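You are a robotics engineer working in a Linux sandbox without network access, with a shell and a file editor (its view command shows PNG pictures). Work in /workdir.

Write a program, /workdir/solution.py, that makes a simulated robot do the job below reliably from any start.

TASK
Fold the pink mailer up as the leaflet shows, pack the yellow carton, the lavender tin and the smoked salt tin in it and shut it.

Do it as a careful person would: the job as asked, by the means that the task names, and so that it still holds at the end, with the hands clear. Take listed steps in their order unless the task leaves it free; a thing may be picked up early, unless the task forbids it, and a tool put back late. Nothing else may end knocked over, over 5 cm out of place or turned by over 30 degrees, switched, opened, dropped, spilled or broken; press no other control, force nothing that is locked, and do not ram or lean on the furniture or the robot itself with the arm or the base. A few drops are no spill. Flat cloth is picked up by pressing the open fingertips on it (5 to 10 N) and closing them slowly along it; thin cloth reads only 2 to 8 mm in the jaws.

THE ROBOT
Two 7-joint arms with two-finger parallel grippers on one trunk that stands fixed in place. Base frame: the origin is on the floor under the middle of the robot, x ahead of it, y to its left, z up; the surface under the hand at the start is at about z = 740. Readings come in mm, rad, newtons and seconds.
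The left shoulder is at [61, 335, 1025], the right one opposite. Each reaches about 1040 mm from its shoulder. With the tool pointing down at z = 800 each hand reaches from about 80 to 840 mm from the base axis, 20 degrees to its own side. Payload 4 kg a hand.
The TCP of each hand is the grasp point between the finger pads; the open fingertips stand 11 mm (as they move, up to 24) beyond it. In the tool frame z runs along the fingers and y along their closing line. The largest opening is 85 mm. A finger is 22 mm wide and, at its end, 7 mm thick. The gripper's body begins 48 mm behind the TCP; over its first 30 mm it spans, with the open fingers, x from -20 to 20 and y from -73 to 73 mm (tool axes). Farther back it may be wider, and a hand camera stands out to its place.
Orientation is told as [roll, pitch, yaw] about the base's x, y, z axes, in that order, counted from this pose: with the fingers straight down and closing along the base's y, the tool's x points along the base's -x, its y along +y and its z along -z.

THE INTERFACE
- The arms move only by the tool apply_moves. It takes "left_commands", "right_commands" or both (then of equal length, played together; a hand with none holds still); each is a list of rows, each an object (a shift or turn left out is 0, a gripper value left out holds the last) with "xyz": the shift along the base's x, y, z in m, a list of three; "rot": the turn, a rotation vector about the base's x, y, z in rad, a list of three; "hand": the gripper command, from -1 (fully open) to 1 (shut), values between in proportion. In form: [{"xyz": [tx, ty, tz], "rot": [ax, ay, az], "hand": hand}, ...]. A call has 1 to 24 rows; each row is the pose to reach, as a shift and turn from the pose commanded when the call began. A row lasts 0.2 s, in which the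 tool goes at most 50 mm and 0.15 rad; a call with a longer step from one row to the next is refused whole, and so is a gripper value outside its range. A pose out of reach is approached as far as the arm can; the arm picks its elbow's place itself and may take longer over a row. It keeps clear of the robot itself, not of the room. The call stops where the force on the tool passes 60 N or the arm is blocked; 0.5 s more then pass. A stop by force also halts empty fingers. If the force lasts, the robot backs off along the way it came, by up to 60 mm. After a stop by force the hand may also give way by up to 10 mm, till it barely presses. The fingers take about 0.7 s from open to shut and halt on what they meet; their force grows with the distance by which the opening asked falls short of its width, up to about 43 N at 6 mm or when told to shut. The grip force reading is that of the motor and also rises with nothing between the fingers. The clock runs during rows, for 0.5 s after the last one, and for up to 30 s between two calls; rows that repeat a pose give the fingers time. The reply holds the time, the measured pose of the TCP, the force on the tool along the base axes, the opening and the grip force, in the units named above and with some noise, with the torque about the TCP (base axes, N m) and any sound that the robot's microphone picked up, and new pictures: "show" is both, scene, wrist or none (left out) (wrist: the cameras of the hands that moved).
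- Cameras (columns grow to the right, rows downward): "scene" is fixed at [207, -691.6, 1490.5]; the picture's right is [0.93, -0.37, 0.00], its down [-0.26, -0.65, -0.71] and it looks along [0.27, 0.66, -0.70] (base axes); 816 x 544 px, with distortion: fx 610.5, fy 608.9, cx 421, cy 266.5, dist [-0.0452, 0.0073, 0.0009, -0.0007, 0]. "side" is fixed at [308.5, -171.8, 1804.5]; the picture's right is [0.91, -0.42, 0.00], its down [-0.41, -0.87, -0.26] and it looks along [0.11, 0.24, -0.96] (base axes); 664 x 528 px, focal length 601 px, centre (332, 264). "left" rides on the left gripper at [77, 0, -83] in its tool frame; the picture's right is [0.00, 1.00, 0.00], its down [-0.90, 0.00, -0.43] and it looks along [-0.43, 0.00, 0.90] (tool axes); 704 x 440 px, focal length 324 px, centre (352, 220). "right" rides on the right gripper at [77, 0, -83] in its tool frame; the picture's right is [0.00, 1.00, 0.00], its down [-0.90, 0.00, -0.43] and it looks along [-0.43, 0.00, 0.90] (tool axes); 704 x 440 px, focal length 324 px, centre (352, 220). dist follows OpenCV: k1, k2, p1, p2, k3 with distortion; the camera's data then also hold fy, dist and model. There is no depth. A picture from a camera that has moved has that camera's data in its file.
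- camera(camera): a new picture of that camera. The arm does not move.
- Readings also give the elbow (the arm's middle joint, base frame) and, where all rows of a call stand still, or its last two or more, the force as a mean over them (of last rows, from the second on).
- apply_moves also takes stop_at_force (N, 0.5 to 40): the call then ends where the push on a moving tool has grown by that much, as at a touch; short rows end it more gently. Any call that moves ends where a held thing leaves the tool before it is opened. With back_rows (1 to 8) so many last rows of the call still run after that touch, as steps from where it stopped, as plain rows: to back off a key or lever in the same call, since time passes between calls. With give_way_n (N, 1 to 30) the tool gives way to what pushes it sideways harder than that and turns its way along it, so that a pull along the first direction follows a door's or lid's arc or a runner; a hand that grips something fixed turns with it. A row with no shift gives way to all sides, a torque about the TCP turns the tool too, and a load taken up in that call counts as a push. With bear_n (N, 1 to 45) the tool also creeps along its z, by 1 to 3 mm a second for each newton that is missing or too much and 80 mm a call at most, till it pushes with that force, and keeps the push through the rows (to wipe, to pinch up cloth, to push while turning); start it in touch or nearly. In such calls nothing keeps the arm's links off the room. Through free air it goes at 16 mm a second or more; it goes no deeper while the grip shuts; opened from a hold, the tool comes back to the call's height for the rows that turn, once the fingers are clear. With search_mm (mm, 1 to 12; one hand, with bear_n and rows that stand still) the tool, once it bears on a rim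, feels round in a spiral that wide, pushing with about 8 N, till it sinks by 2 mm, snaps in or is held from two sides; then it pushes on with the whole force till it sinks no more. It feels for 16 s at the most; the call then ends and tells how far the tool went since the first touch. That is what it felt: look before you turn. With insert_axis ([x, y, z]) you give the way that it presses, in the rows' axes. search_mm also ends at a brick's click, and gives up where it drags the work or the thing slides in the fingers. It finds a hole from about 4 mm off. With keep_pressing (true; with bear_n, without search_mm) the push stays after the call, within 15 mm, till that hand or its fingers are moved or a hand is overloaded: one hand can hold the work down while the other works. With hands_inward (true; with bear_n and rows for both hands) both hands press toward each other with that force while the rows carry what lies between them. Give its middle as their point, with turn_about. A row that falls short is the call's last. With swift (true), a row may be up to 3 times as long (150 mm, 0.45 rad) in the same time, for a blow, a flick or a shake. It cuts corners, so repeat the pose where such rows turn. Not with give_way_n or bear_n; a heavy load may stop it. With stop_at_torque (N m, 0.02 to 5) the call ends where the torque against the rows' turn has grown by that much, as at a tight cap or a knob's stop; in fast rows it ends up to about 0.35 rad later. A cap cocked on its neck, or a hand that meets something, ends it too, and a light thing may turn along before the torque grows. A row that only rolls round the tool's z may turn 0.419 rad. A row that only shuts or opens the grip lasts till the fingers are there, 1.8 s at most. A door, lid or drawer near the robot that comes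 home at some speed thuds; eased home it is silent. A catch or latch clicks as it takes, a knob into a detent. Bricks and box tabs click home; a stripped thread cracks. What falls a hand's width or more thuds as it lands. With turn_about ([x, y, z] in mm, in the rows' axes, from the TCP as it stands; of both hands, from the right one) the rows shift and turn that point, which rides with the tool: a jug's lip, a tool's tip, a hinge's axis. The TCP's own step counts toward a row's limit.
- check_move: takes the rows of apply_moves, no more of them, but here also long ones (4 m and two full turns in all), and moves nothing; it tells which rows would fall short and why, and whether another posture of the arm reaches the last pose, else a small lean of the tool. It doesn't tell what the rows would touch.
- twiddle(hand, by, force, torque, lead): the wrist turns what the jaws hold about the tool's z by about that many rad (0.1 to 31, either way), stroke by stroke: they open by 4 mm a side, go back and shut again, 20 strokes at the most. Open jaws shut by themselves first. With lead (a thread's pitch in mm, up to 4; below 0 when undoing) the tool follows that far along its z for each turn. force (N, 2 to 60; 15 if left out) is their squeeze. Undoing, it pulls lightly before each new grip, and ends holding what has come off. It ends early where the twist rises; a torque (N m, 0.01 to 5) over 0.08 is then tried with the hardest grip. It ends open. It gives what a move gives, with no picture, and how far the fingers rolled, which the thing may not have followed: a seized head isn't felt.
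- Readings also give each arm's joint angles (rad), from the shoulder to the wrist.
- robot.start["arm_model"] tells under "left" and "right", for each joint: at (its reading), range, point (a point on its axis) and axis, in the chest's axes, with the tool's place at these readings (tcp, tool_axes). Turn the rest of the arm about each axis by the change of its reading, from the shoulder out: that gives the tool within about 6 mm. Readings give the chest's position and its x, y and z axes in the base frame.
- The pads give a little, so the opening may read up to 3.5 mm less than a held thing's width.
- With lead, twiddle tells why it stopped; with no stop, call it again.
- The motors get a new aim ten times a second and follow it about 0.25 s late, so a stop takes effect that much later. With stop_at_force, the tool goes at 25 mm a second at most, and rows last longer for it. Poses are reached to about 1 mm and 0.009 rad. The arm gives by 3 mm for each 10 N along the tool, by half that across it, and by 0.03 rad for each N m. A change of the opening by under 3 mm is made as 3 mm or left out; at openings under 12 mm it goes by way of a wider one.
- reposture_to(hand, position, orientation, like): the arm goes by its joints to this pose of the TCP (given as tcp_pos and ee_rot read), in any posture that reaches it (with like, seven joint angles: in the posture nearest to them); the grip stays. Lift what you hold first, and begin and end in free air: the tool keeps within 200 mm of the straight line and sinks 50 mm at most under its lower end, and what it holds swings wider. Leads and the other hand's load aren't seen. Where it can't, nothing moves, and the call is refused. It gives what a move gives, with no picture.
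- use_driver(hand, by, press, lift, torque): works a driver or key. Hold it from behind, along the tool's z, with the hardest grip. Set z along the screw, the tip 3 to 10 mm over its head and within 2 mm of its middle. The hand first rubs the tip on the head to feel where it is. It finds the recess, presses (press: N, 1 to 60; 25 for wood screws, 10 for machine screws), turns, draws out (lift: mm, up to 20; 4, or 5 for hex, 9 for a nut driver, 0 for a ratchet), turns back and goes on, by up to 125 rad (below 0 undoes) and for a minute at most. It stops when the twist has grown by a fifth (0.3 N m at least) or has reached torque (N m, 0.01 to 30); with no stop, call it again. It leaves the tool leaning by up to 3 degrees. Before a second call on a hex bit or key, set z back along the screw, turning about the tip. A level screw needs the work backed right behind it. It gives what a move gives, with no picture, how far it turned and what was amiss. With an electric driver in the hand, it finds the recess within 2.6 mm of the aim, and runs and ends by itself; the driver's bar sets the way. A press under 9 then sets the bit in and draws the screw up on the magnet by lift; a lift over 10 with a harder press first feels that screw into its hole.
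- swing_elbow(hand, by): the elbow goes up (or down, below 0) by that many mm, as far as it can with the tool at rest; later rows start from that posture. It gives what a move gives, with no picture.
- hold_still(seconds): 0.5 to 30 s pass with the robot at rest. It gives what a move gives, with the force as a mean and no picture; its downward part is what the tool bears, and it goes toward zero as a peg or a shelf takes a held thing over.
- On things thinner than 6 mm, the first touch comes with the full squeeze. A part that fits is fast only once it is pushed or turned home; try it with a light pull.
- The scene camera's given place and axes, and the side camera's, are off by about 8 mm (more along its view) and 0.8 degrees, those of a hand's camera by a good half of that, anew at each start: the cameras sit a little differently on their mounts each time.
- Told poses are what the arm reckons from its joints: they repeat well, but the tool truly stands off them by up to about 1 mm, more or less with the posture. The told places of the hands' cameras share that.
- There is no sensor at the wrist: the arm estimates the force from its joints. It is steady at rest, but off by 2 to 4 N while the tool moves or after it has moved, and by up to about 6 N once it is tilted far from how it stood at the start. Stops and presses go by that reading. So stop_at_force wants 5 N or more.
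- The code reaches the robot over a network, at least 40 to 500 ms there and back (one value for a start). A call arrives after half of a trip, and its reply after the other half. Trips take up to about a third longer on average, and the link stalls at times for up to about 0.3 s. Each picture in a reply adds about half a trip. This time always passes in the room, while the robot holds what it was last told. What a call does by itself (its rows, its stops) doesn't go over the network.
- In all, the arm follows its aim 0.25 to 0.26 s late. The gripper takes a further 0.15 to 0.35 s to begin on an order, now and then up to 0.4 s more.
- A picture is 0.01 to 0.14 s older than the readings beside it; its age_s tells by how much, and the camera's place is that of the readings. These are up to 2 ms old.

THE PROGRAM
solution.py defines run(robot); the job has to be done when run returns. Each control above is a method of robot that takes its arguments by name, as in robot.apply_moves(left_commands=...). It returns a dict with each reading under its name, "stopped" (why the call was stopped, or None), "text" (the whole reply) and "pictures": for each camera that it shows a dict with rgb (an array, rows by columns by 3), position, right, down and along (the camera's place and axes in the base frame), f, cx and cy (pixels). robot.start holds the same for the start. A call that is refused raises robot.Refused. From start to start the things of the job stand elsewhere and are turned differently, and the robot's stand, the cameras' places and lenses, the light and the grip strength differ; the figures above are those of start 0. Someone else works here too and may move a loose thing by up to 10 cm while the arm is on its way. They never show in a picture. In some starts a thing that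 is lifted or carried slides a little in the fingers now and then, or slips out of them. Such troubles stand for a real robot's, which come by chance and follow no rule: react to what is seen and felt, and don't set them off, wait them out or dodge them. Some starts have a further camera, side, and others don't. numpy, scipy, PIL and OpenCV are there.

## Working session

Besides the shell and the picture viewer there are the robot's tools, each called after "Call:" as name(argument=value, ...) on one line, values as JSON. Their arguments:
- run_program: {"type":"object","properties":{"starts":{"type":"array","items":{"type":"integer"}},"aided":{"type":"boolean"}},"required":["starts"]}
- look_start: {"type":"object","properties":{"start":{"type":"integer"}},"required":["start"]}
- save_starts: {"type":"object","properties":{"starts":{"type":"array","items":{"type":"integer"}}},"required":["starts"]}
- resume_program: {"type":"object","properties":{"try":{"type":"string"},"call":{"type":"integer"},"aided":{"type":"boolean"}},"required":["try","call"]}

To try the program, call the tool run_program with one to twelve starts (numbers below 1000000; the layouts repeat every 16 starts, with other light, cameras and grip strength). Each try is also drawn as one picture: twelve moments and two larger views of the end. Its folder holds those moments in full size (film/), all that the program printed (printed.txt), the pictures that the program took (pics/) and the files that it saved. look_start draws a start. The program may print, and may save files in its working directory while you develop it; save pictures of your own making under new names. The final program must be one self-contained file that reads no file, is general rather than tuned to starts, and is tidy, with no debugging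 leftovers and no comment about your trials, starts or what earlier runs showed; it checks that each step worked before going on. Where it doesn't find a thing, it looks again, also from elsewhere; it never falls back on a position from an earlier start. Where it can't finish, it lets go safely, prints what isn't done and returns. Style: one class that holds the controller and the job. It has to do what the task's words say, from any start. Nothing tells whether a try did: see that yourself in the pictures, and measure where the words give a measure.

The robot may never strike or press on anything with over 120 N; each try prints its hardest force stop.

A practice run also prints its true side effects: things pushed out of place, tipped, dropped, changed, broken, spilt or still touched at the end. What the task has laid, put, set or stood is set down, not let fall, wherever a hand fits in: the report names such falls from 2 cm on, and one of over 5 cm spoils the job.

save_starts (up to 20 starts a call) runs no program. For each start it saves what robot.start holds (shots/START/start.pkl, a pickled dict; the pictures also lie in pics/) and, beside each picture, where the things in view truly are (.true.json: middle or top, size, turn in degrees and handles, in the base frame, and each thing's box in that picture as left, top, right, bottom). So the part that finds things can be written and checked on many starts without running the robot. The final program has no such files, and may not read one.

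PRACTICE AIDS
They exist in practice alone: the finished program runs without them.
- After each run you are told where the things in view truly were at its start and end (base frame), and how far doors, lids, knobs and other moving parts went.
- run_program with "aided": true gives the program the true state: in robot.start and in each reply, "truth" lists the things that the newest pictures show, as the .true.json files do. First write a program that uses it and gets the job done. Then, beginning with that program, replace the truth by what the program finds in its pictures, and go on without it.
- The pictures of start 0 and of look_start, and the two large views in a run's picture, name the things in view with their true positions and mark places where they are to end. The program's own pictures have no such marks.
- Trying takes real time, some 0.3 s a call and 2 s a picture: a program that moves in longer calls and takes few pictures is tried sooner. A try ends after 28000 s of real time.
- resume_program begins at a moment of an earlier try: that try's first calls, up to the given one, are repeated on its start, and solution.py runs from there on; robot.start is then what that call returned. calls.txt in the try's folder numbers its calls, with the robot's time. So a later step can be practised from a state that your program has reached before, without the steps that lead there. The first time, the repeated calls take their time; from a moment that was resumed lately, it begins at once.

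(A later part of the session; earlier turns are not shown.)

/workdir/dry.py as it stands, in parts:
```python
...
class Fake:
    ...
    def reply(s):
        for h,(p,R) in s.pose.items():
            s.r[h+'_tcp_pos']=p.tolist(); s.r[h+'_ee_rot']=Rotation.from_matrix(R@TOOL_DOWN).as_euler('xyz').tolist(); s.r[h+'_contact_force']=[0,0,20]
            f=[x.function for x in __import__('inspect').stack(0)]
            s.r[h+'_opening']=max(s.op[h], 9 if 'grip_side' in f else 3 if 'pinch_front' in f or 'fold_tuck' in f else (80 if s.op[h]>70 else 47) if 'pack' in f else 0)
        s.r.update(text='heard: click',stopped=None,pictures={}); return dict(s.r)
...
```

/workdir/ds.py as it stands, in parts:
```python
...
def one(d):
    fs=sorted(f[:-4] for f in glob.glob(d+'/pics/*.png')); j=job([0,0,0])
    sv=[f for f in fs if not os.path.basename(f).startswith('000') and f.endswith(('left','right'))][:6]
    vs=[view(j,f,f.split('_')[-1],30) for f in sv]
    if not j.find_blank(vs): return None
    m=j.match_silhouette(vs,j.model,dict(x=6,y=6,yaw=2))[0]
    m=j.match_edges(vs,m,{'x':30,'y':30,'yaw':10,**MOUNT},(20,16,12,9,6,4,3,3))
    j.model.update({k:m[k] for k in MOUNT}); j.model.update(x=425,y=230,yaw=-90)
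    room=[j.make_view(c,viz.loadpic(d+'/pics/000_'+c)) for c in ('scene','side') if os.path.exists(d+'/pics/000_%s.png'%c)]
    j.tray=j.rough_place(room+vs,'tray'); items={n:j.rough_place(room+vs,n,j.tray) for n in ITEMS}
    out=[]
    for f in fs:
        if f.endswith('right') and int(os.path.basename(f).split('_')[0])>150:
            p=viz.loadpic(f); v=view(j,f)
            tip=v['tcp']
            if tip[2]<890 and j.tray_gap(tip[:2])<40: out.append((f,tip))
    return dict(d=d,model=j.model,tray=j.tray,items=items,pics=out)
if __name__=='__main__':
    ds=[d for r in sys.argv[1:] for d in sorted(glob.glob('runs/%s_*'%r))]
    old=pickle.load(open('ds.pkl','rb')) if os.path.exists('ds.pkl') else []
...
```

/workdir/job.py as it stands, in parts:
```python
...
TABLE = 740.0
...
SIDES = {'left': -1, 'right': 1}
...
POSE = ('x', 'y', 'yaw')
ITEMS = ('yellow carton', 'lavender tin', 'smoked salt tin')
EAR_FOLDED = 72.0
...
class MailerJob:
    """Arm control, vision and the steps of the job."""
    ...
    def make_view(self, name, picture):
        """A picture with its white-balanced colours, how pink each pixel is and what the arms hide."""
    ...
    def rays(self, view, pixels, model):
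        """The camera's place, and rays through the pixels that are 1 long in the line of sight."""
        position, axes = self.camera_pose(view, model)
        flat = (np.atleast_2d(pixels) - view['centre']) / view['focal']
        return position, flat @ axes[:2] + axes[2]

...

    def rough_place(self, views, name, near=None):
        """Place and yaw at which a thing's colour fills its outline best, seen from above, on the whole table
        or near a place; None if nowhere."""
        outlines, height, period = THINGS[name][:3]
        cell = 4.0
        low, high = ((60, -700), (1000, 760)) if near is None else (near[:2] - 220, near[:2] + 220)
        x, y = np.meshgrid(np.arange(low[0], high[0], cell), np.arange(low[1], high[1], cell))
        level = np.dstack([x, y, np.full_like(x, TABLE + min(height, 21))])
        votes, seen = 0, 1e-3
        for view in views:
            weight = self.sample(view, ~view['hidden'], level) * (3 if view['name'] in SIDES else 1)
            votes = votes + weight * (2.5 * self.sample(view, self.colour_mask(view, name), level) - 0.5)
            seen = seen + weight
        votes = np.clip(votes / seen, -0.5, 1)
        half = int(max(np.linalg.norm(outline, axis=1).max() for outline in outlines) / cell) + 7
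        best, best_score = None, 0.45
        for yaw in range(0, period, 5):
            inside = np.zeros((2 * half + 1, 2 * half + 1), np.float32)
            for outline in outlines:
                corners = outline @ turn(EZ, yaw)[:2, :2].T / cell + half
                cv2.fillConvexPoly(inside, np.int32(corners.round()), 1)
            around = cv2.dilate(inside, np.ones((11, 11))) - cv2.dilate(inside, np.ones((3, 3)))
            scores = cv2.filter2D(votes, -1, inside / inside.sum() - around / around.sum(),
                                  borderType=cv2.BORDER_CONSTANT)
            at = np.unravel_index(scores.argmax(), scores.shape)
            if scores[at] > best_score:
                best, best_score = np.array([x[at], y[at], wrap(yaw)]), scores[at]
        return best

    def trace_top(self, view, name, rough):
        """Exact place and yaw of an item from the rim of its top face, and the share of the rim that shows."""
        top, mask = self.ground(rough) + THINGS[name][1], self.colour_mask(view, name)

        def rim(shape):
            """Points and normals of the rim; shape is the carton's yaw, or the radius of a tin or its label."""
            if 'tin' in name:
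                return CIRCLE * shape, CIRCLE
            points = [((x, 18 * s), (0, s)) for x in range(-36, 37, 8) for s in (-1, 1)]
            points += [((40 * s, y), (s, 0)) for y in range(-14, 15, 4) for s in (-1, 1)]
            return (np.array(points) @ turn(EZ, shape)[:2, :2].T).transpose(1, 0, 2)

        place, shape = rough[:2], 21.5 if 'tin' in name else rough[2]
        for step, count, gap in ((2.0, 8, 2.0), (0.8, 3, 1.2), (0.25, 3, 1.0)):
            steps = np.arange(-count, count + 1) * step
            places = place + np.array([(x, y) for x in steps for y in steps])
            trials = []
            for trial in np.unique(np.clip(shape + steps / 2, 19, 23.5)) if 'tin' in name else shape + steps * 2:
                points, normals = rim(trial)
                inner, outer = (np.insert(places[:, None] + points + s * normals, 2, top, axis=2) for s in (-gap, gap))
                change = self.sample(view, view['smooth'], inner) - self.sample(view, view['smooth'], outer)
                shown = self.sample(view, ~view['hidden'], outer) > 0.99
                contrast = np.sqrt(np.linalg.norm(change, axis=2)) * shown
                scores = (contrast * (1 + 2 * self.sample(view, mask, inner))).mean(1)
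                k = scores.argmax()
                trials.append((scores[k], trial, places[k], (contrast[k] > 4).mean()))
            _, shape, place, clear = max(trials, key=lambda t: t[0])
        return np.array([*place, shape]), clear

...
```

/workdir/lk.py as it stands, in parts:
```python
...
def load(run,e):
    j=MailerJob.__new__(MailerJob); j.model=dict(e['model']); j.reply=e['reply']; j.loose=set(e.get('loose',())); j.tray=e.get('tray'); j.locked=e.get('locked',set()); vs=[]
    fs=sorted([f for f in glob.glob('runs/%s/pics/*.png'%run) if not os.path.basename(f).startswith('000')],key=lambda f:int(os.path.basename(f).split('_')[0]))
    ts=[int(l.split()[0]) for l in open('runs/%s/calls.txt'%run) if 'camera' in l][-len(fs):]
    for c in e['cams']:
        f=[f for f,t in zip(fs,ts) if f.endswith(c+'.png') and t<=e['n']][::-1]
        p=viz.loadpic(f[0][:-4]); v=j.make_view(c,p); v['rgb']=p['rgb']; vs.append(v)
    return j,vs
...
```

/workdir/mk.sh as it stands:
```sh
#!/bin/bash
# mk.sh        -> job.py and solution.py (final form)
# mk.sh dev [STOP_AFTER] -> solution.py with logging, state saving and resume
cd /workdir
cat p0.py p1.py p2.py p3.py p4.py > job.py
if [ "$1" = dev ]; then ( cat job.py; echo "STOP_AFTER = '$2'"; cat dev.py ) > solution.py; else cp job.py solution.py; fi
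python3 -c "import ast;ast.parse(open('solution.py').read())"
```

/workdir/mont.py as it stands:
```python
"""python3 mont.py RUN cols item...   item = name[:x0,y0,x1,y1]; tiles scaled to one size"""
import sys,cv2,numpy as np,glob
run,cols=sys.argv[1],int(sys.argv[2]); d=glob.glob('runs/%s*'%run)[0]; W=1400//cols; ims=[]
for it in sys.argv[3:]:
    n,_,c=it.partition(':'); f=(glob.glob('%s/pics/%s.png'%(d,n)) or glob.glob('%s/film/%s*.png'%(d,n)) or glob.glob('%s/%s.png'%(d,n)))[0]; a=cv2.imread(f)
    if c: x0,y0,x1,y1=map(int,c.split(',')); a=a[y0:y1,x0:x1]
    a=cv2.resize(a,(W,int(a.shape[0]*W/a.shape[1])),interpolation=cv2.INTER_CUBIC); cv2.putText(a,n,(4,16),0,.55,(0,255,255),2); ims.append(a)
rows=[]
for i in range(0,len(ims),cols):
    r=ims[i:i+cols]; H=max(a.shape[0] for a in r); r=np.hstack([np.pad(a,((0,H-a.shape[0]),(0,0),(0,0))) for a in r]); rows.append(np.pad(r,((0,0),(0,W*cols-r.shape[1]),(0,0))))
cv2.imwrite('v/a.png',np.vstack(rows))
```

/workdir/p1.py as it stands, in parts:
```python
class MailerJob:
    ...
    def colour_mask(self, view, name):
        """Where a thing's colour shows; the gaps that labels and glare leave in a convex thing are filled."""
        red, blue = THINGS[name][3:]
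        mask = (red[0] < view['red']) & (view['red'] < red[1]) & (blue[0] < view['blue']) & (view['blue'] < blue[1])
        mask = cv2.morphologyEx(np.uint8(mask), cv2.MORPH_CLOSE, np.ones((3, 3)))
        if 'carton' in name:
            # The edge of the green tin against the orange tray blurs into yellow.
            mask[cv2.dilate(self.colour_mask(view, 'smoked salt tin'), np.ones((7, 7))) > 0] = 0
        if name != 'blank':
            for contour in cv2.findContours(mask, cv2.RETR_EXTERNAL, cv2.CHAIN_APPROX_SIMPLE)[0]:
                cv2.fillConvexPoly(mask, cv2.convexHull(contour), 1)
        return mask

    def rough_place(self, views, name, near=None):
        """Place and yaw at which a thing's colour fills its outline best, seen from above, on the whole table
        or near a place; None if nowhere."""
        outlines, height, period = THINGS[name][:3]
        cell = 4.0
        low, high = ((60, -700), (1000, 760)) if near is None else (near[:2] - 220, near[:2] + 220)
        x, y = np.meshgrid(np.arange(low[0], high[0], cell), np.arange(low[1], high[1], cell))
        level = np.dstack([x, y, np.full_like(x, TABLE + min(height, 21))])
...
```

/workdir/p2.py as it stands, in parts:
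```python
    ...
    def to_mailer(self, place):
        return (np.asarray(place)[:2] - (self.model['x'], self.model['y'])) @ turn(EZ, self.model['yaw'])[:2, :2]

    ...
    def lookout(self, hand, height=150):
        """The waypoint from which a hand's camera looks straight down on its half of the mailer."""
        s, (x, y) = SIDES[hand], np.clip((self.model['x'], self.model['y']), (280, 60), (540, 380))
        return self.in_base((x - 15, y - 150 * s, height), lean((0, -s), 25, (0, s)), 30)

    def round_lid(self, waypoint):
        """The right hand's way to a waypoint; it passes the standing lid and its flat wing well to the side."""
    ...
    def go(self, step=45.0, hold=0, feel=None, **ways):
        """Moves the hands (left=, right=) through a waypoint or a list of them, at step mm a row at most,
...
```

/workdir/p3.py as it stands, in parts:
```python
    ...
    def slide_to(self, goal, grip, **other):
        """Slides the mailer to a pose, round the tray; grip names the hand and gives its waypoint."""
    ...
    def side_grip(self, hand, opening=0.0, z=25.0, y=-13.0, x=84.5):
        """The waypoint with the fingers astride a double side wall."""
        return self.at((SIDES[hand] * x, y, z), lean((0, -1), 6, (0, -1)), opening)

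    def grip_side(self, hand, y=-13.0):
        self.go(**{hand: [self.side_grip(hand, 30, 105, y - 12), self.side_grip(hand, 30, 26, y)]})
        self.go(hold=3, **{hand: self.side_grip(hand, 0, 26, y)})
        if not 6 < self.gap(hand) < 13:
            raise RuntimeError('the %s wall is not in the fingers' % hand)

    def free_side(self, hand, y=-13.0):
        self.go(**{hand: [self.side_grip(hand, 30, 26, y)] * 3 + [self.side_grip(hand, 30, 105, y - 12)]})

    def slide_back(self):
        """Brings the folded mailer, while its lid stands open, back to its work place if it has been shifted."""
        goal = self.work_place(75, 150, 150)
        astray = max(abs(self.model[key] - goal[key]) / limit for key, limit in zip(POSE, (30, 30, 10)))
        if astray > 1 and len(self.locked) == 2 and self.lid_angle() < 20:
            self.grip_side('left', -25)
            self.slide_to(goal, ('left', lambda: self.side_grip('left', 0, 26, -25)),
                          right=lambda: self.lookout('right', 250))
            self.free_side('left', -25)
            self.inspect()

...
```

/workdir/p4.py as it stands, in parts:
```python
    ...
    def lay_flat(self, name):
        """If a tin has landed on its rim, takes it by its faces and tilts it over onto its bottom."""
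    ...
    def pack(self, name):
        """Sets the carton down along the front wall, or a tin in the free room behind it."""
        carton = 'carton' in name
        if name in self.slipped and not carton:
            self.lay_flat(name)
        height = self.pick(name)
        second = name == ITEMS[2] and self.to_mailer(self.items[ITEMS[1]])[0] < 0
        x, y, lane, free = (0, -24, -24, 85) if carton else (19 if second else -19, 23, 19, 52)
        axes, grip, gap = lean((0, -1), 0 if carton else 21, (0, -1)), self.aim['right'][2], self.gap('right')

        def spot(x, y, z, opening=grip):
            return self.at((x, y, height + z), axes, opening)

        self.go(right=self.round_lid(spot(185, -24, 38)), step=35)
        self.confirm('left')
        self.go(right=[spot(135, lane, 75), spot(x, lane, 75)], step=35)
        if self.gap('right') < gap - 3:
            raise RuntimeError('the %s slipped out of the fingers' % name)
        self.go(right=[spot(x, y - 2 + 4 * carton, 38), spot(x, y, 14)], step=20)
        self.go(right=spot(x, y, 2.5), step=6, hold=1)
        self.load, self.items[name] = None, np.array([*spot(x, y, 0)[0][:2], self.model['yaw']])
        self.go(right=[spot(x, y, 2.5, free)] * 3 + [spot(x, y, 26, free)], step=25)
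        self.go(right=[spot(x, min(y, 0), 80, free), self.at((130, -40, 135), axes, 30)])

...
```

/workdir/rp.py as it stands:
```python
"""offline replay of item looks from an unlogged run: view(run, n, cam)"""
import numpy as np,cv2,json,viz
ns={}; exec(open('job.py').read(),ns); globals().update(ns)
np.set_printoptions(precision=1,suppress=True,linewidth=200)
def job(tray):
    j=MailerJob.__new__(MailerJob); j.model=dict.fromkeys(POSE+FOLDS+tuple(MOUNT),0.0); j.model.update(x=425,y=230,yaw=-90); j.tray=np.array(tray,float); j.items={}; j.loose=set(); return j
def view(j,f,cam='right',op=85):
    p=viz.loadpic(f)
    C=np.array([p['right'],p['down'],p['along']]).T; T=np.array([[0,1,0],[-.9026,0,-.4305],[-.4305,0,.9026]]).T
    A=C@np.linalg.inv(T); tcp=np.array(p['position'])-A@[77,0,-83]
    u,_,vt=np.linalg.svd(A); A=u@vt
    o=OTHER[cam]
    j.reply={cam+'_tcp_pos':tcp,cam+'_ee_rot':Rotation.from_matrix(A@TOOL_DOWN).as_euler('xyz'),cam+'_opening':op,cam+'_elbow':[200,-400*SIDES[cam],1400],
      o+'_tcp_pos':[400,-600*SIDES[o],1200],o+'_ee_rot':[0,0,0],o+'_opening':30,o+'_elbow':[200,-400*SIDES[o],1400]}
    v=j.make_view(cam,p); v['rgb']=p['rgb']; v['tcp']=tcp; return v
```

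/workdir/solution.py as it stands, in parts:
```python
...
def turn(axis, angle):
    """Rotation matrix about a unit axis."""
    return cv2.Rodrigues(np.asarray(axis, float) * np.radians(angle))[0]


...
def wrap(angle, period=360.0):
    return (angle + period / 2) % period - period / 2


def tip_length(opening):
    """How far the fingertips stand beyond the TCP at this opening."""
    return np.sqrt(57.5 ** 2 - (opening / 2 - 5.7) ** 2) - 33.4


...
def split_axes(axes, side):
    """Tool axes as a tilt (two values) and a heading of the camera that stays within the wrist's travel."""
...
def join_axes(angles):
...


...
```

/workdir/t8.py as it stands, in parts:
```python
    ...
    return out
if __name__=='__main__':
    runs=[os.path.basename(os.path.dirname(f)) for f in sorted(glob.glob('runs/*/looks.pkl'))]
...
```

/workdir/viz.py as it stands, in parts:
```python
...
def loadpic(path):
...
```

```bash
cd /workdir && grep -n -A14 "===== folding the right ears" runs/087_start183/log.txt | cut -c1-150; python3 - <<'E'
import glob,re,numpy as np
F=[]
for f in sorted(glob.glob('runs/0[5-9]*/log.txt')):
    L=open(f).read().split('\n'); on=None
    for l in L:
        if '=====' in l: on=('L' if 'right' in l else 'R') if 'ears' in l else None; mx=[]
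        if on and ' go ' in l:
            m=re.search(on+r' \[[^]]*\] F\[([^]]*)\]',l); mx.append(np.linalg.norm([float(x) for x in m.group(1).split()]))
        if on and 'DONE' in l: F.append((f[5:17],on,round(mx[1]),round(max(mx)))); on=None
print(len(F),np.percentile([f[2] for f in F],[0,10,50,90,100]),np.percentile([f[3] for f in F],[0,10,50,90,100]))
print(sorted(F,key=lambda f:-f[3])[:8])
E
python3 mont.py 089_start209 3 090_left 091_right 095_right 108_left 109_right 06_ 
```

```text
68:[71 149s] ===== folding the right ears
69-[72 155s]   go L [-17.6   0.8  27.9] F[-0.8 -0.6 -0.4] o57.2 R [150.1 -33.4 151.1] F[ 0.4  0.8 -1.8] o30.1
70-[73 158s]   go L [-17.4   1.6   5.5] F[-3.4 -3.2 28.6] o57.2 R [150.3 -33.9 151.3] F[ 0.4  0.5 -1.8] o30.1
71-[74 158s] LOOK r sup 0.96 cpu 0.0 x=468 y=233 yaw=-87 front=93 back=100 lfe=-31 lbe=-46 rfe=-31 rbe=-45
72-[75 161s]   go L [-17.3   1.2   5.6] F[-3.5 -3.2 27.6] o58.0 R [174.5 -60.5  99.9] F[ 0.   0.2 -0.7] o0.0
73-[77 168s]   go L [-17.2   1.4   5.6] F[-3.6 -2.9 27.7] o58.0 R [ 61.2 -33.4  12.6] F[0.5 1.3 0.1] o0.0
74-[78 171s]   go L [-17.2   1.4   5.6] F[-3.6 -2.9 27.6] o58.0 R [158.8  -0.6  24.9] F[-0.1  0.5  0. ] o0.0
75-[79 175s] STOP stopped in row 14 (left hand): the force on the tool passed its limit at 60 N (the readings are from after the
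76-[79 175s]   go L [-17.8  -1.3   6.1] F[ 2.1 -0.4  2.9] o55.6 R [114.9  42.6  10.8] F[-1.  -0.2 -1.4] o0.0
77-[80 179s]   go L [-18.1 -21.6 244. ] F[-0.8  1.6 -1.8] o72.4 R [115.4  44.4  11.1] F[-0.5  1.1 -0.8] o0.0
78-[81 183s]   go L [-17.6 -21.1 243.9] F[-2.1  0.7 -2.8] o72.4 R [167.5  34.3 245.4] F[0.  0.7 0.9] o16.0
79-[82 187s]   go L [-150.7   -5.3  250.4] F[ 1.8  0.5 -3.3] o30.4 R [149.9 -23.3 250.5] F[ 0.6 -0.5 -1.6] o30.1
80-[83 188s]   go L [-150.2   -5.8  150.4] F[ 1.  -1.1 -1.5] o30.4 R [150.  -23.9 150.3] F[-0.7  1.9  0.6] o30.1
81-[85 188s] LOOK lr sup 0.91 cpu 1.1 x=460 y=234 yaw=-91 front=84 back=92 lfe=-31 lbe=-46 rfe=88 rbe=17
82-[86 194s]   go L [-17.2   0.3  28.2] F[-1.   1.6 -0.5] o57.6 R [152.3  -4.4 150.2] F[-0.4  2.1  0.1] o30.1
78 [13. 16. 22. 32. 35.] [13. 16. 24. 32. 35.]
[('053_start71/', 'L', 32, 35), ('086_start180', 'L', 35, 35), ('087_start180', 'L', 26, 35), ('076_start131', 'L', 33, 34), ('084_start159', 'L', 34, 34), ('052_start49/', 'L', 33, 33), ('086_start191', 'L', 31, 33), ('052_start47/', 'L', 32, 32)]
```

View /workdir/v/a.png

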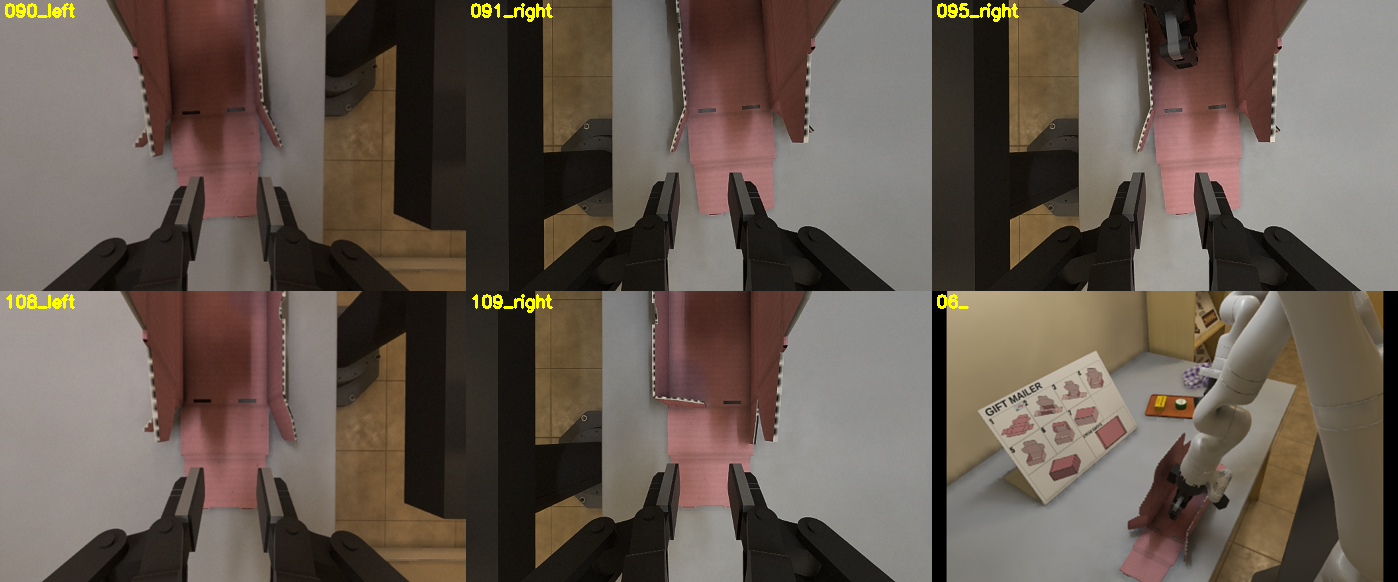

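```bash
cd /workdir && grep -n "def colour_mask" p*.py && cat > t12.py <<'E'
"""old vs new lavender mask over stored pictures"""
from rp import *
import glob,os,sys,pickle,inspect
from multiprocessing import Pool
cv2.setNumThreads(1)
def mk(red0,blue0,limit,close):
    def cm(self,view,name):
        mask=(red0<view['red'])&(view['red']<1.2)&(blue0<view['blue'])
        mask=cv2.morphologyEx(np.uint8(mask),cv2.MORPH_CLOSE,np.ones((close,close)))
        out=np.zeros_like(mask)
        for c in cv2.findContours(mask,cv2.RETR_EXTERNAL,cv2.CHAIN_APPROX_SIMPLE)[0]:
            centre,radius=cv2.minEnclosingCircle(c)
            pos,ray=self.rays(view,centre,self.model)
            depth=(TABLE+25-pos[2])/min(ray[0,2],-0.01)
            if radius*depth/view['focal']<limit: cv2.fillConvexPoly(out,cv2.convexHull(c),1)
        return out
    return cm
VAR={'old':mk(.22,.2,1e9,3),'a':mk(.08,.2,50,3),'b':mk(.06,.15,50,3),'c':mk(.06,.15,42,5),'d':mk(.06,.15,1e9,3)}
src=open('job.py').read(); a=src.index('    def rough_place'); b=src.index('    def trace_top')
import textwrap
exec(textwrap.dedent(src[a:b]).replace('return best','return best,best_score').replace('None, 0.45','None, -9'),ns)
def one(d):
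    out=[]; j=job([0,0,0])
    for f in sorted(glob.glob(d+'/pics/*.png')):
        f=f[:-4]; cam=f.split('_')[-1]; n=int(os.path.basename(f).split('_')[0])
        if 16<n<170 and cam in SIDES: continue
        if cam in SIDES: v=view(j,f,cam,30)
        else:
            view(j,glob.glob(d+'/pics/000_right.png')[0][:-4],'right',30); j.reply['right_tcp_pos']=[0,-900,1500]; j.reply['left_tcp_pos']=[0,900,1500]
            v=j.make_view(cam,viz.loadpic(f))
        r={}
        for k,cm in VAR.items():
            MailerJob.colour_mask=cm; r[k]=ns['rough_place'](j,[v],'lavender tin')
        out.append((f,r))
    return out
if __name__=='__main__':
    ds=[d for r in sys.argv[1:] for d in sorted(glob.glob('runs/%s_*'%r))]
    with Pool(os.cpu_count()) as p: R=sum(p.map(one,ds),[])
    pickle.dump(R,open('t12.pkl','wb')); print(len(R))
E
nproc; time python3 t12.py 089 088 085 080
```

```text
p1.py:204:    def colour_mask(self, view, name):
2
2217
real	1m42.415s
user	3m11.352s
sys	0m2.967s
```

```bash
cd /workdir && cat > t13.py <<'E'
import pickle,numpy as np,collections,os,sys
R=pickle.load(open('t12.pkl','rb'))
# reference places per run: clusters of strong detections
ref=collections.defaultdict(list)
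for f,r in R:
    d=f.split('/')[1]
    if r['old'][1]>1.0 and r['a'][1]>1.0 and np.linalg.norm(r['old'][0][:2]-r['a'][0][:2])<10: ref[d].append(r['old'][0][:2])
ref['089_start215'].append(np.array([477,104]))
for k in R[0][1]:
    tp=[];fp=[]
    for f,r in R:
        p,s=r[k]; good=min([np.linalg.norm(p[:2]-q) for q in ref[f.split('/')[1]]]+[999])<30
        if s>0.45: (tp if good else fp).append((round(float(s),2),f[5:].replace('/pics/',':'),p[:2].tolist()))
    print(k,'hits',len(tp),'>0.8',sum(t[0]>.8 for t in tp),'others',len(fp),'>0.8',sum(t[0]>.8 for t in fp),sorted(fp)[::-1][:7])
E
python3 t13.py
```

```text
old hits 1241 >0.8 850 others 1 >0.8 0 [(0.46, '089_start205:000_right', [632.0, -384.0])]
a hits 1250 >0.8 860 others 81 >0.8 6 [(0.99, '088_start201:247_right', [564.0, -336.0]), (0.93, '080_start700009:249_right', [564.0, -340.0]), (0.84, '080_start700005:242_right', [616.0, -484.0]), (0.83, '080_start700006:242_right', [776.0, -356.0]), (0.82, '080_start700009:251_right', [560.0, -332.0]), (0.81, '080_start700014:241_right', [680.0, -404.0]), (0.8, '085_start181:241_right', [604.0, -472.0])]
b hits 1270 >0.8 873 others 158 >0.8 52 [(1.24, '085_start188:000_scene', [704.0, -468.0]), (1.14, '085_start183:263_right', [680.0, -352.0]), (1.13, '080_start700012:000_scene', [668.0, -484.0]), (1.05, '085_start183:278_scene', [808.0, -440.0]), (1.04, '088_start201:191_right', [592.0, -340.0]), (1.03, '089_start210:192_right', [596.0, -240.0]), (1.03, '088_start199:245_right', [728.0, -376.0])]
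c hits 1300 >0.8 876 others 160 >0.8 55 [(1.22, '088_start198:000_scene', [764.0, -244.0]), (1.19, '085_start188:000_scene', [704.0, -472.0]), (1.17, '085_start188:000_side', [636.0, -584.0]), (1.16, '088_start196:000_right', [532.0, -356.0]), (1.15, '089_start210:266_scene', [596.0, -252.0]), (1.15, '089_start210:261_scene', [596.0, -248.0]), (1.13, '089_start210:285_scene', [596.0, -248.0])]
d hits 1271 >0.8 874 others 165 >0.8 54 [(1.24, '085_start188:000_scene', [704.0, -468.0]), (1.14, '085_start183:263_right', [680.0, -352.0]), (1.05, '085_start183:278_scene', [808.0, -440.0]), (1.04, '088_start201:191_right', [592.0, -340.0]), (1.03, '089_start210:192_right', [596.0, -240.0]), (1.03, '088_start199:245_right', [728.0, -376.0]), (1.03, '085_start183:269_scene', [808.0, -440.0])]
```

```bash
cd /workdir && python3 mont.py 089_start210 4 255_right 260_right 265_right 268_right 270_right 273_right 277_right 279_right 281_right 284_right 288_right 290_right
```

```text
(no output)
```

View /workdir/v/a.png

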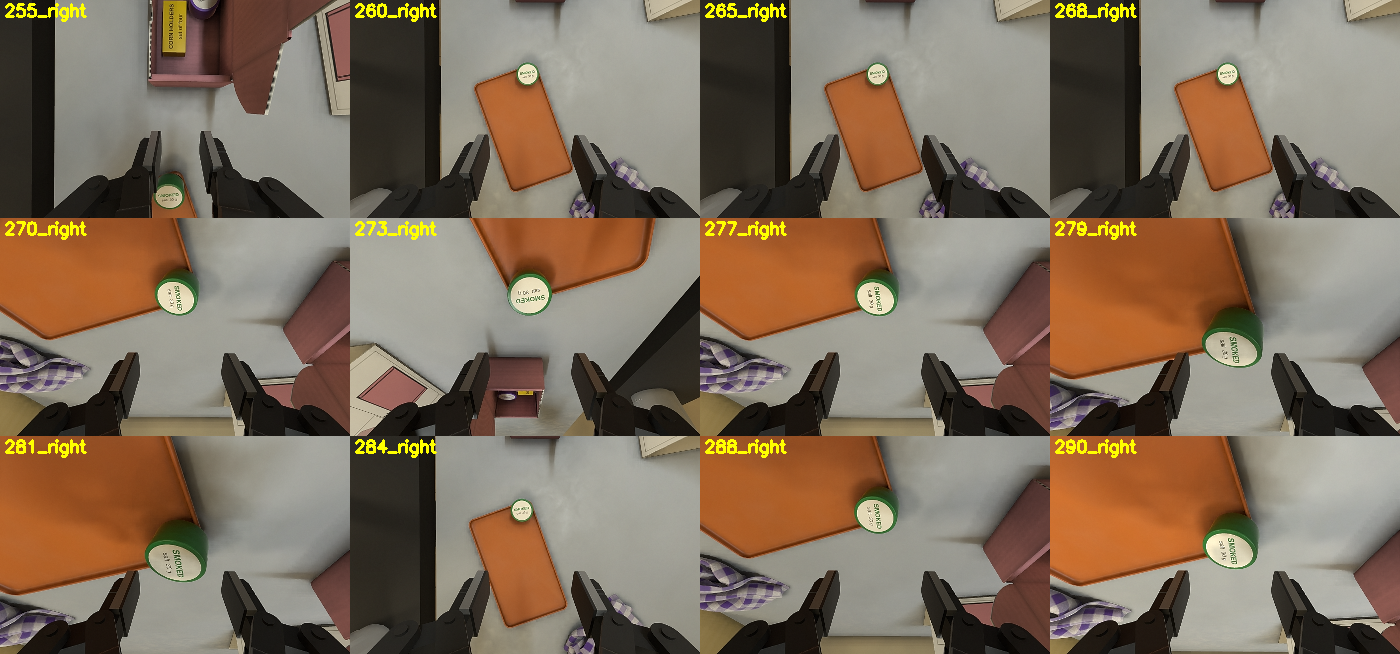

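```bash
cd /workdir && python3 - <<'E'
s=open('t12.py').read()
a=s.index("VAR={"); b=s.index("\n",a)
s=s[:a]+'''old=MailerJob.colour_mask
def ring(th,ratio):
    def cm(self,view,name):
        mask=old(self,view,name)
        contours,links=cv2.findContours(np.uint8(view['blue']>th),cv2.RETR_CCOMP,cv2.CHAIN_APPROX_SIMPLE)
        for k,hole in enumerate(contours):
            outer=links[0,k,3]
            if outer>=0 and cv2.contourArea(hole)>ratio*cv2.contourArea(contours[outer]):
                cv2.fillPoly(mask,[contours[outer]],1)
        return mask
    return cm
VAR={'old':old,'a':ring(.14,.4),'b':ring(.1,.4),'c':ring(.07,.35),'d':ring(.1,.25)}'''+s[b:]
open('t12.py','w').write(s)
E
time python3 t12.py 089 088 085 080; python3 t13.py; python3 - <<'E'
import pickle
R=pickle.load(open('/workdir/t12.pkl','rb'))
for f,r in R:
    if '215' in f.split('/')[1] and int(f.split('/')[-1][:3])>230 and 'left' not in f: print(f[-9:],{k:(round(float(v[1]),2),v[0][:2].tolist()) for k,v in r.items() if k in 'old a b c'.split()})
E
```

```text
2217
old hits 1241 >0.8 850 others 1 >0.8 0 [(0.46, '089_start205:000_right', [632.0, -384.0])]
a hits 1246 >0.8 857 others 1 >0.8 0 [(0.46, '089_start205:000_right', [632.0, -384.0])]
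b hits 1247 >0.8 862 others 1 >0.8 0 [(0.46, '089_start205:000_right', [632.0, -384.0])]
c hits 1231 >0.8 850 others 36 >0.8 34 [(1.17, '088_start203:215_right', [404.0, 180.0]), (1.17, '088_start203:214_right', [404.0, 180.0]), (1.15, '089_start213:210_right', [400.0, 184.0]), (1.15, '089_start212:227_left', [400.0, 280.0]), (1.15, '089_start208:210_right', [404.0, 184.0]), (1.1, '089_start204:208_right', [404.0, 180.0]), (1.09, '089_start204:236_right', [404.0, 180.0])]
d hits 1247 >0.8 862 others 1 >0.8 0 [(0.46, '089_start205:000_right', [632.0, -384.0])]
233_right {'old': (0.35, [388.0, 60.0]), 'a': (1.02, [476.0, 96.0]), 'b': (1.04, [476.0, 96.0]), 'c': (1.05, [476.0, 96.0])}
234_right {'old': (0.35, [388.0, 60.0]), 'a': (1.03, [476.0, 96.0]), 'b': (1.04, [476.0, 96.0]), 'c': (1.05, [476.0, 96.0])}
238_right {'old': (0.31, [400.0, 32.0]), 'a': (1.35, [476.0, 96.0]), 'b': (1.39, [476.0, 96.0]), 'c': (1.43, [476.0, 96.0])}
239_scene {'old': (0.23, [692.0, -500.0]), 'a': (0.23, [692.0, -500.0]), 'b': (0.23, [692.0, -500.0]), 'c': (0.23, [692.0, -500.0])}
/240_side {'old': (0.22, [712.0, -464.0]), 'a': (0.22, [712.0, -464.0]), 'b': (0.22, [712.0, -464.0]), 'c': (0.22, [712.0, -464.0])}
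243_right {'old': (0.31, [660.0, -356.0]), 'a': (0.31, [660.0, -356.0]), 'b': (0.31, [660.0, -356.0]), 'c': (0.31, [660.0, -356.0])}
244_scene {'old': (0.25, [692.0, -500.0]), 'a': (0.25, [692.0, -500.0]), 'b': (0.25, [692.0, -500.0]), 'c': (0.25, [692.0, -500.0])}
/245_side {'old': (0.2, [688.0, -492.0]), 'a': (0.2, [688.0, -492.0]), 'b': (0.2, [688.0, -492.0]), 'c': (1.48, [480.0, 100.0])}
248_right {'old': (0.31, [388.0, -28.0]), 'a': (1.38, [476.0, 96.0]), 'b': (1.43, [476.0, 96.0]), 'c': (1.45, [476.0, 96.0])}
249_scene {'old': (0.23, [692.0, -500.0]), 'a': (0.23, [692.0, -500.0]), 'b': (0.23, [692.0, -500.0]), 'c': (0.23, [692.0, -500.0])}
/250_side {'old': (0.22, [712.0, -464.0]), 'a': (0.22, [712.0, -464.0]), 'b': (0.22, [712.0, -464.0]), 'c': (0.22, [712.0, -464.0])}
253_right {'old': (0.31, [388.0, -428.0]), 'a': (0.31, [388.0, -428.0]), 'b': (0.31, [388.0, -428.0]), 'c': (0.31, [388.0, -428.0])}
254_scene {'old': (0.23, [692.0, -500.0]), 'a': (0.23, [692.0, -500.0]), 'b': (0.23, [692.0, -500.0]), 'c': (0.23, [692.0, -500.0])}
/255_side {'old': (0.21, [672.0, -476.0]), 'a': (0.21, [672.0, -476.0]), 'b': (0.21, [672.0, -476.0]), 'c': (1.47, [476.0, 96.0])}
real	1m38.479s
user	3m11.448s
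sys	0m2.379s
```

```bash
cd /workdir && python3 - <<'E'
s=open('t12.py').read()
a=s.index("def ring"); b=s.index("\n",s.index("VAR={"))
s=s[:a]+'''def ring(th,ratio):
    def cm(self,view,name):
        mask=old(self,view,name)
        contours,links=cv2.findContours(np.uint8(view['blue']>th),cv2.RETR_CCOMP,cv2.CHAIN_APPROX_SIMPLE)
        for k,hole in enumerate(contours):
            if links[0,k,3]>=0 and cv2.contourArea(hole)>ratio*np.pi*cv2.minEnclosingCircle(hole)[1]**2:
                cv2.fillPoly(mask,[hole],1)
        return mask
    return cm
VAR={'old':old,'a':ring(.14,.75),'b':ring(.1,.75),'c':ring(.07,.75),'d':ring(.1,.65)}'''+s[b:]
open('t12.py','w').write(s)
E
time python3 t12.py 089 088 085 080 079 078; python3 t13.py; python3 - <<'E'
import pickle
R=pickle.load(open('/workdir/t12.pkl','rb'))
for f,r in R:
    if '215' in f.split('/')[1] and int(f.split('/')[-1][:3]) in (233,238,248,245,244): print(f[-9:],{k:round(float(v[1]),2) for k,v in r.items()})
E
```

```text
3300
old hits 1858 >0.8 1278 others 1 >0.8 0 [(0.46, '089_start205:000_right', [632.0, -384.0])]
a hits 1863 >0.8 1285 others 1 >0.8 0 [(0.46, '089_start205:000_right', [632.0, -384.0])]
b hits 1861 >0.8 1290 others 24 >0.8 0 [(0.71, '085_start183:303_scene', [804.0, -432.0]), (0.69, '085_start183:278_scene', [804.0, -432.0]), (0.68, '085_start183:269_scene', [808.0, -432.0]), (0.67, '085_start188:000_side', [600.0, -504.0]), (0.66, '085_start183:260_scene', [804.0, -432.0]), (0.63, '089_start210:285_scene', [664.0, -332.0]), (0.63, '088_start197:000_side', [608.0, -464.0])]
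c hits 1864 >0.8 1296 others 28 >0.8 0 [(0.66, '089_start215:250_side', [776.0, -460.0]), (0.65, '080_start700008:000_right', [632.0, -532.0]), (0.62, '088_start200:000_right', [636.0, -508.0]), (0.62, '080_start700005:000_side', [596.0, -476.0]), (0.62, '078_start163:000_right', [672.0, -564.0]), (0.61, '088_start196:000_right', [624.0, -376.0]), (0.61, '085_start183:303_scene', [804.0, -432.0])]
d hits 1856 >0.8 1289 others 42 >0.8 1 [(0.91, '078_start157:000_scene', [724.0, -312.0]), (0.79, '080_start700010:000_side', [720.0, -468.0]), (0.78, '085_start191:000_side', [732.0, -412.0]), (0.78, '079_start175:000_side', [740.0, -416.0]), (0.77, '080_start700005:000_side', [696.0, -484.0]), (0.72, '085_start188:000_side', [600.0, -496.0]), (0.71, '085_start183:303_scene', [804.0, -432.0])]
233_right {'old': 0.35, 'a': 0.9, 'b': 0.89, 'c': 0.88, 'd': 0.89}
238_right {'old': 0.31, 'a': 1.12, 'b': 1.1, 'c': 1.08, 'd': 1.1}
244_scene {'old': 0.25, 'a': 0.25, 'b': 0.46, 'c': 0.39, 'd': 0.65}
/245_side {'old': 0.2, 'a': 0.2, 'b': 0.2, 'c': 1.08, 'd': 0.2}
248_right {'old': 0.31, 'a': 1.16, 'b': 1.15, 'c': 1.15, 'd': 1.15}
real	2m31.737s
user	4m44.857s
sys	0m4.154s
```

```bash
cd /workdir && mkdir -p old/v8parts && cp p0.py p1.py p2.py p3.py p4.py old/v8parts/ && python3 - <<'E'
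import glob
def sub(a,b):
    hits=[f for f in ('p0.py','p1.py','p2.py','p3.py','p4.py') if a in open(f).read()]
    assert len(hits)==1,(hits,a); s=open(hits[0]).read(); assert s.count(a)==1; open(hits[0],'w').write(s.replace(a,b))
sub('''                cv2.fillConvexPoly(mask, cv2.convexHull(contour), 1)
        return mask
''','''                cv2.fillConvexPoly(mask, cv2.convexHull(contour), 1)
        if 'lavender' in name:
            # From straight above only a thin, pale rim shows; its round label tells it from cloth of that tint.
            contours, links = cv2.findContours(np.uint8(view['blue'] > 0.12), cv2.RETR_CCOMP, cv2.CHAIN_APPROX_SIMPLE)
            for k, hole in enumerate(contours):
                disc = np.pi * cv2.minEnclosingCircle(hole)[1] ** 2
                if links[0, k, 3] >= 0 and cv2.contourArea(hole) > max(0.75 * disc, 300):
                    cv2.fillPoly(mask, [hole], 1)
        return mask
''')
sub('''    def slide_back(self):
''','''    def slide_by_wall(self, goal, **other):
        """Slides the mailer to a pose by its left wall, which the left hand has gripped."""
        self.slide_to(goal, ('left', lambda: self.side_grip('left', 0, 26, -25)), **other)

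    def slide_back(self):
''')
sub('''            self.slide_to(goal, ('left', lambda: self.side_grip('left', 0, 26, -25)),
                          right=lambda: self.lookout('right', 250))
''','''            self.slide_by_wall(goal, right=lambda: self.lookout('right', 250))
''')
sub('''        if name in self.slipped and not carton:
            self.lay_flat(name)
''','''        home, beside = self.model, self.to_mailer(self.items[name])[0]
        room = 215 - beside if name in self.slipped and 0 < beside < 205 else 0
        if room:
            # The item has fallen too close by for the open fingers; the mailer is drawn away till it is picked up.
            self.grip_side('left', -25)
            self.slide_by_wall({**home, 'y': home['y'] + room})
        if name in self.slipped and not carton:
            self.lay_flat(name)
''')
sub('''        self.go(right=self.round_lid(spot(185, -24, 38)), step=35)
''','''        self.go(right=self.round_lid(spot(185 + room, -24, 38)), step=35)
        if room:
            self.slide_by_wall(home)
            self.load = name, spot(185, -24, 3)
            self.free_side('left', -25)
            self.go(left=self.lookout('left'), hold=1)
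''')
E
./mk.sh && grep -h "===== packing" runs/08[4-7]*/log.txt | wc -l; for f in runs/08[1-7]*/log.txt runs/076*/log.txt; do echo $f $(grep "===== packing the yellow" $f | cut -c1-12) $(grep -m1 -A1 "survey" $f | grep -o "array([^)]*)" | head -1) $(grep LOOK $f | tail -1 | grep -o "x=.*yaw=[-0-9]*"); done
```

```text
22
runs/081_start121/log.txt array([ 396., -308., 5.]) x=424 y=231 yaw=-89
runs/081_start159/log.txt array([ 488., -300., 0.]) x=424 y=230 yaw=-90
runs/081_start700015/log.txt array([ 484., -300., 15.]) x=427(429) y=231 yaw=-91
runs/082_start700015/log.txt
runs/083_start700015/log.txt array([ 484., -300., 15.]) x=425 y=230 yaw=-90
runs/084_start159/log.txt array([ 488., -300., 15.]) x=423 y=229 yaw=-89
runs/084_start700015/log.txt array([ 484., -300., 15.]) x=425(427) y=231 yaw=-90
runs/086_start180/log.txt [184 348s] = array([504., -36., 80.]) x=424 y=236 yaw=-90
runs/086_start183/log.txt [185 352s] = array([ 620., -256., 110.]) x=455 y=231 yaw=-90
runs/086_start186/log.txt [183 314s] = array([ 416., -208., 70.]) x=402 y=249 yaw=-99
runs/086_start191/log.txt [185 351s] = array([ 488., -300., 15.]) x=420 y=231 yaw=-91
runs/087_start180/log.txt [183 345s] = array([504., -36., 80.]) x=423 y=245 yaw=-88
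runs/087_start183/log.txt [195 368s] = array([ 620., -256., 110.]) x=455 y=231 yaw=-90
runs/087_start186/log.txt [181 317s] = array([ 416., -208., 70.]) x=430 y=242 yaw=-84
runs/087_start191/log.txt [183 348s] = array([ 488., -300., 15.]) x=426 y=232 yaw=-90
runs/076_start131/log.txt [158 326s] = array([ 496., -192., 105.]) x=421 y=230 yaw=-89
```

```bash
cd /workdir && cat > drop2.py <<'E'

import os
class Drop(Dev):
    dropped = ()
    def go(s, step=45.0, hold=0, feel=None, **ways):
        w = ways.get('right')
        if s.load and s.load[0] not in s.dropped and step == 35:
            name = s.load[0]; rng = np.random.default_rng(int(os.path.basename(os.getcwd())[:3]) * 1000003 + int(os.getcwd().split('start')[-1]) * 7 + len(s.dropped))
            X = rng.uniform(*RANGE); pts = [s.aim['right']] + list(w)
            def tipx(p): return s.to_mailer(p[0] + p[1][:, 2] * tip_length(p[2]))[0]
            for k in range(len(pts) - 1):
                a, b = tipx(pts[k]), tipx(pts[k + 1])
                if k == 0 and a < X and a > 200: X = (a + 185) / 2
                if min(a, b) <= X <= max(a, b) and a != b:
                    s.dropped += (name,); f = (X - a) / (b - a)
                    p = pts[k][0] + f * (pts[k + 1][0] - pts[k][0]); o = pts[k + 1][2]
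                    ax = join_axes((1 - f) * split_axes(pts[k][1], 1) + f * split_axes(pts[k + 1][1], 1))
                    ax = turn(ax[:, 1], rng.uniform(-TILT, TILT)) @ ax
                    super().go(step=35, hold=1, right=pts[1:k + 1] + [(p, ax, o)]); load, s.load = s.load, None
                    super().go(hold=4, right=(p, ax, min(o + 20, 85))); super().go(hold=3, right=(p, ax, o)); s.load = load
                    s.X = X; raise RuntimeError('dropped')
        super().go(step, hold, feel, **ways)
    def packed(s, name):
        ok = super().packed(name); t = s.T[name]
        if getattr(s, 'X', None) is not None or not ok or t['tilt'] > 5: print(name.split()[0], 'X %.0f' % (s.X or 0), '->', np.round(s.to_mailer(t['centre'])), t['centre'][2] - TABLE, 'tilt', t['tilt'], 'yaw', round(wrap(t['yaw'] - s.model['yaw'], 180)), 'packed', ok, np.round(s.to_mailer(s.items[name])))
        s.X = None; return ok
def run(robot):
    try: Drop(robot).run()
    except Stop as e: print('stop', e)
E
cat > mkdrop.sh <<'E'
#!/bin/bash
# mkdrop.sh LOW HIGH TILT [STOP_AFTER]
cd /workdir; ./mk.sh dev "$4"; ( echo "RANGE, TILT = ($1, $2), $3"; cat drop2.py ) >> solution.py
E
chmod +x mkdrop.sh; ./mkdrop.sh 100 190 12 smoked; for r in 087_start180 087_start183 087_start186 087_start191; do n=$(grep "===== packing the yellow" runs/$r/log.txt | cut -c1-12); echo $r $n; ls runs/$r | grep state | tail -6 | tr '\n' ' '; echo; done; sed -n 182,184p runs/087_start180/calls.txt; sed -n 194,196p runs/087_start183/calls.txt; sed -n 180,182p runs/087_start186/calls.txt;  sed -n 182,184p runs/087_start191/calls.txt
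```

```text
087_start180 [183 345s] =
state_344.6.pkl state_373.2.pkl state_42.6.pkl state_543.8.pkl state_560.8.pkl state_83.3.pkl 
087_start183 [195 368s] =
state_368.0.pkl state_398.4.pkl state_40.3.pkl state_549.5.pkl state_564.0.pkl state_78.1.pkl 
087_start186 [181 317s] =
state_316.8.pkl state_341.8.pkl state_41.4.pkl state_488.4.pkl state_501.9.pkl state_78.0.pkl 
087_start191 [183 348s] =
state_347.5.pkl state_374.1.pkl state_39.8.pkl state_527.8.pkl state_542.3.pkl state_78.6.pkl 
182 345.0 s camera
183 345.3 s camera
184 349.6 s apply_moves
194 368.2 s camera
195 368.5 s camera
196 372.4 s apply_moves
180 316.8 s camera
181 317.0 s camera
182 320.1 s apply_moves
182 347.8 s camera
183 348.1 s camera
184 351.6 s apply_moves
```

Call:
resume_program(try="087_start183", call=195, aided=true)

```text
start 183: the program ran to its end; ended at 771 s after 241 calls; force stops 1, the hardest at 60 N; side effects: none; picture: runs/090_start183/film.png
truly, at the start (base frame, mm): pink mailer middle [497.0, 164.0, 741.0], turned -91.0 degrees; yellow carton middle [622.0, -260.0, 755.0], turned -68.0 degrees; pink mailer inside top [501.0, 163.0, 743.0], turned -91.0 degrees; lavender tin middle [771.0, -200.0, 756.0], turned -68.0 degrees; smoked salt tin middle [697.0, -230.0, 756.0], turned -68.0 degrees; pink mailer left outer wall middle [500.0, 282.0, 741.0], turned to -0.0 degrees (shut 90.0, open 0.0); pink mailer left wall top middle [500.0, 316.0, 741.0], turned to 0.0 degrees (shut 90.0, open 0.0); pink mailer left front ear middle [416.0, 274.0, 741.0], turned to -0.0 degrees (shut 90.0, open 0.0); pink mailer left back ear middle [583.0, 270.0, 741.0], turned to 0.0 degrees (shut 90.0, open 0.0); pink mailer front wall middle [413.0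, 165.0, 741.0], turned to 0.0 degrees (shut 90.0, open 0.0); pink mailer back wall middle [582.0, 162.0, 741.0], turned to -0.0 degrees (shut 90.0, open 0.0); pink mailer left inner wall middle [501.0, 350.0, 741.0], turned to 0.0 degrees (shut 90.0, open 0.0); pink mailer left lid wing middle [667.0, 259.0, 741.0], turned to 0.0 degrees (shut 90.0, open 0.0); pink mailer right outer wall middle [495.0, 45.0, 741.0], turned to -0.0 degrees (shut 90.0, open 0.0); pink mailer lid middle [665.0, 160.0, 741.0], turned to -0.0 degrees (shut 90.0, open 0.0); pink mailer right front ear middle [412.0, 57.0, 741.0], turned to -0.0 degrees (shut 90.0, open 0.0)
truly, at the end (base frame, mm): pink mailer middle [456.0, 232.0, 741.0], turned -89.0 degrees; yellow carton middle [433.0, 231.0, 754.0], turned 90.0 degrees; pink mailer inside top [460.0, 232.0, 743.0], turned -89.0 degrees; lavender tin middle [477.0, 278.0, 755.0], turned -62.0 degrees; smoked salt tin middle [479.0, 231.0, 766.0], turned 168.0 degrees; pink mailer left lid wing middle [508.0, 332.0, 855.0], turned to 0.6 degrees (shut 90.0, open 0.0); pink mailer left wall top middle [455.0, 317.0, 803.0], turned to 88.3 degrees (shut 90.0, open 0.0); pink mailer tuck flap middle [509.0, 233.0, 934.0], turned to 0.8 degrees (shut 90.0, open 0.0); pink mailer right lid wing middle [512.0, 133.0, 855.0], turned to 0.1 degrees (shut 90.0, open 0.0); pink mailer left outer wall middle [455.0, 320.0, 772.0], turned to 89.5 degrees (shut 90.0, open 0.0); pink mailer left inner wall middle [455.0, 313.0, 773.0], turned to 91.0 degrees (shut 90.0, open 0.0); pink mailer left back ear middle [485.0, 317.0, 771.0], turned to 89.5 degrees (shut 90.0, open 0.0); pink mailer lid middle [510.0, 233.0, 855.0], turned to 0.4 degrees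 (shut 90.0, open 0.0); pink mailer right wall top middle [457.0, 147.0, 802.0], turned to 91.5 degrees (shut 90.0, open 0.0); pink mailer front wall middle [402.0, 231.0, 772.0], turned to 89.9 degrees (shut 90.0, open 0.0); pink mailer back wall middle [510.0, 233.0, 772.0], turned to 89.8 degrees (shut 90.0, open 0.0)
truly, parts that move: pink mailer left outer wall turns from 90 (shut) to 0 (open) degrees: -0 at the start, -0 to 90.4 on the way, 89.5 at the end; pink mailer left wall top turns from 90 (shut) to 0 (open) degrees: 0 at the start, -0.7 to 99 on the way, 88.3 at the end; pink mailer left front ear turns from 90 (shut) to 0 (open) degrees: -0 at the start, -63.6 to 157.8 on the way, 89.5 at the end; pink mailer left back ear turns from 90 (shut) to 0 (open) degrees: 0 at the start, -78.8 to 157.4 on the way, 89.5 at the end; pink mailer front wall turns from 90 (shut) to 0 (open) degrees: 0 at the start, 0 to 158.4 on the way, 89.9 at the end; pink mailer back wall turns from 90 (shut) to 0 (open) degrees: -0 at the start, -0.1 to 163.6 on the way, 89.8 at the end; pink mailer left inner wall turns from 90 (shut) to 0 (open) degrees: 0 at the start, 0 to 109.2 on the way, 91 at the end; pink mailer left lid wing turns from 90 (shut) to 0 (open) degrees: 0 at the start, 0 to 0.9 on the way, 0.6 at the end
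resumed /workdir/runs/087_start183/state_368.0.pkl packing the yellow carton
packing the yellow carton: dropped
yellow X 180 -> [179. -30.] 11.0 tilt 0 yaw 0 packed False [179. -33.]
195-245 446s yellow carton x2 sup 0.94
packing the lavender tin: dropped
lavender X 169 -> [174.   1.] 12.0 tilt 0 yaw 25 packed False [176.  -3.]
245-307 548s lavender tin x2 sup 0.95
packing the smoked salt tin: dropped
smoked X 126 -> [190. -16.] 12.0 tilt 0 yaw 32 packed False [190. -16.]
packing the smoked salt tin: stopped in row 6 (right hand): the held thing left the tool; the commanded pose is now the measured one
smoked X 0 -> [129.  19.] 23.0 tilt 86 yaw 80 packed False [127.  17.]
smoked X 0 -> [ 1. 24.] 26.0 tilt 86 yaw 77 packed True [ 1. 22.]
315-436 770s smoked salt tin x3 sup 0.95
stop
```

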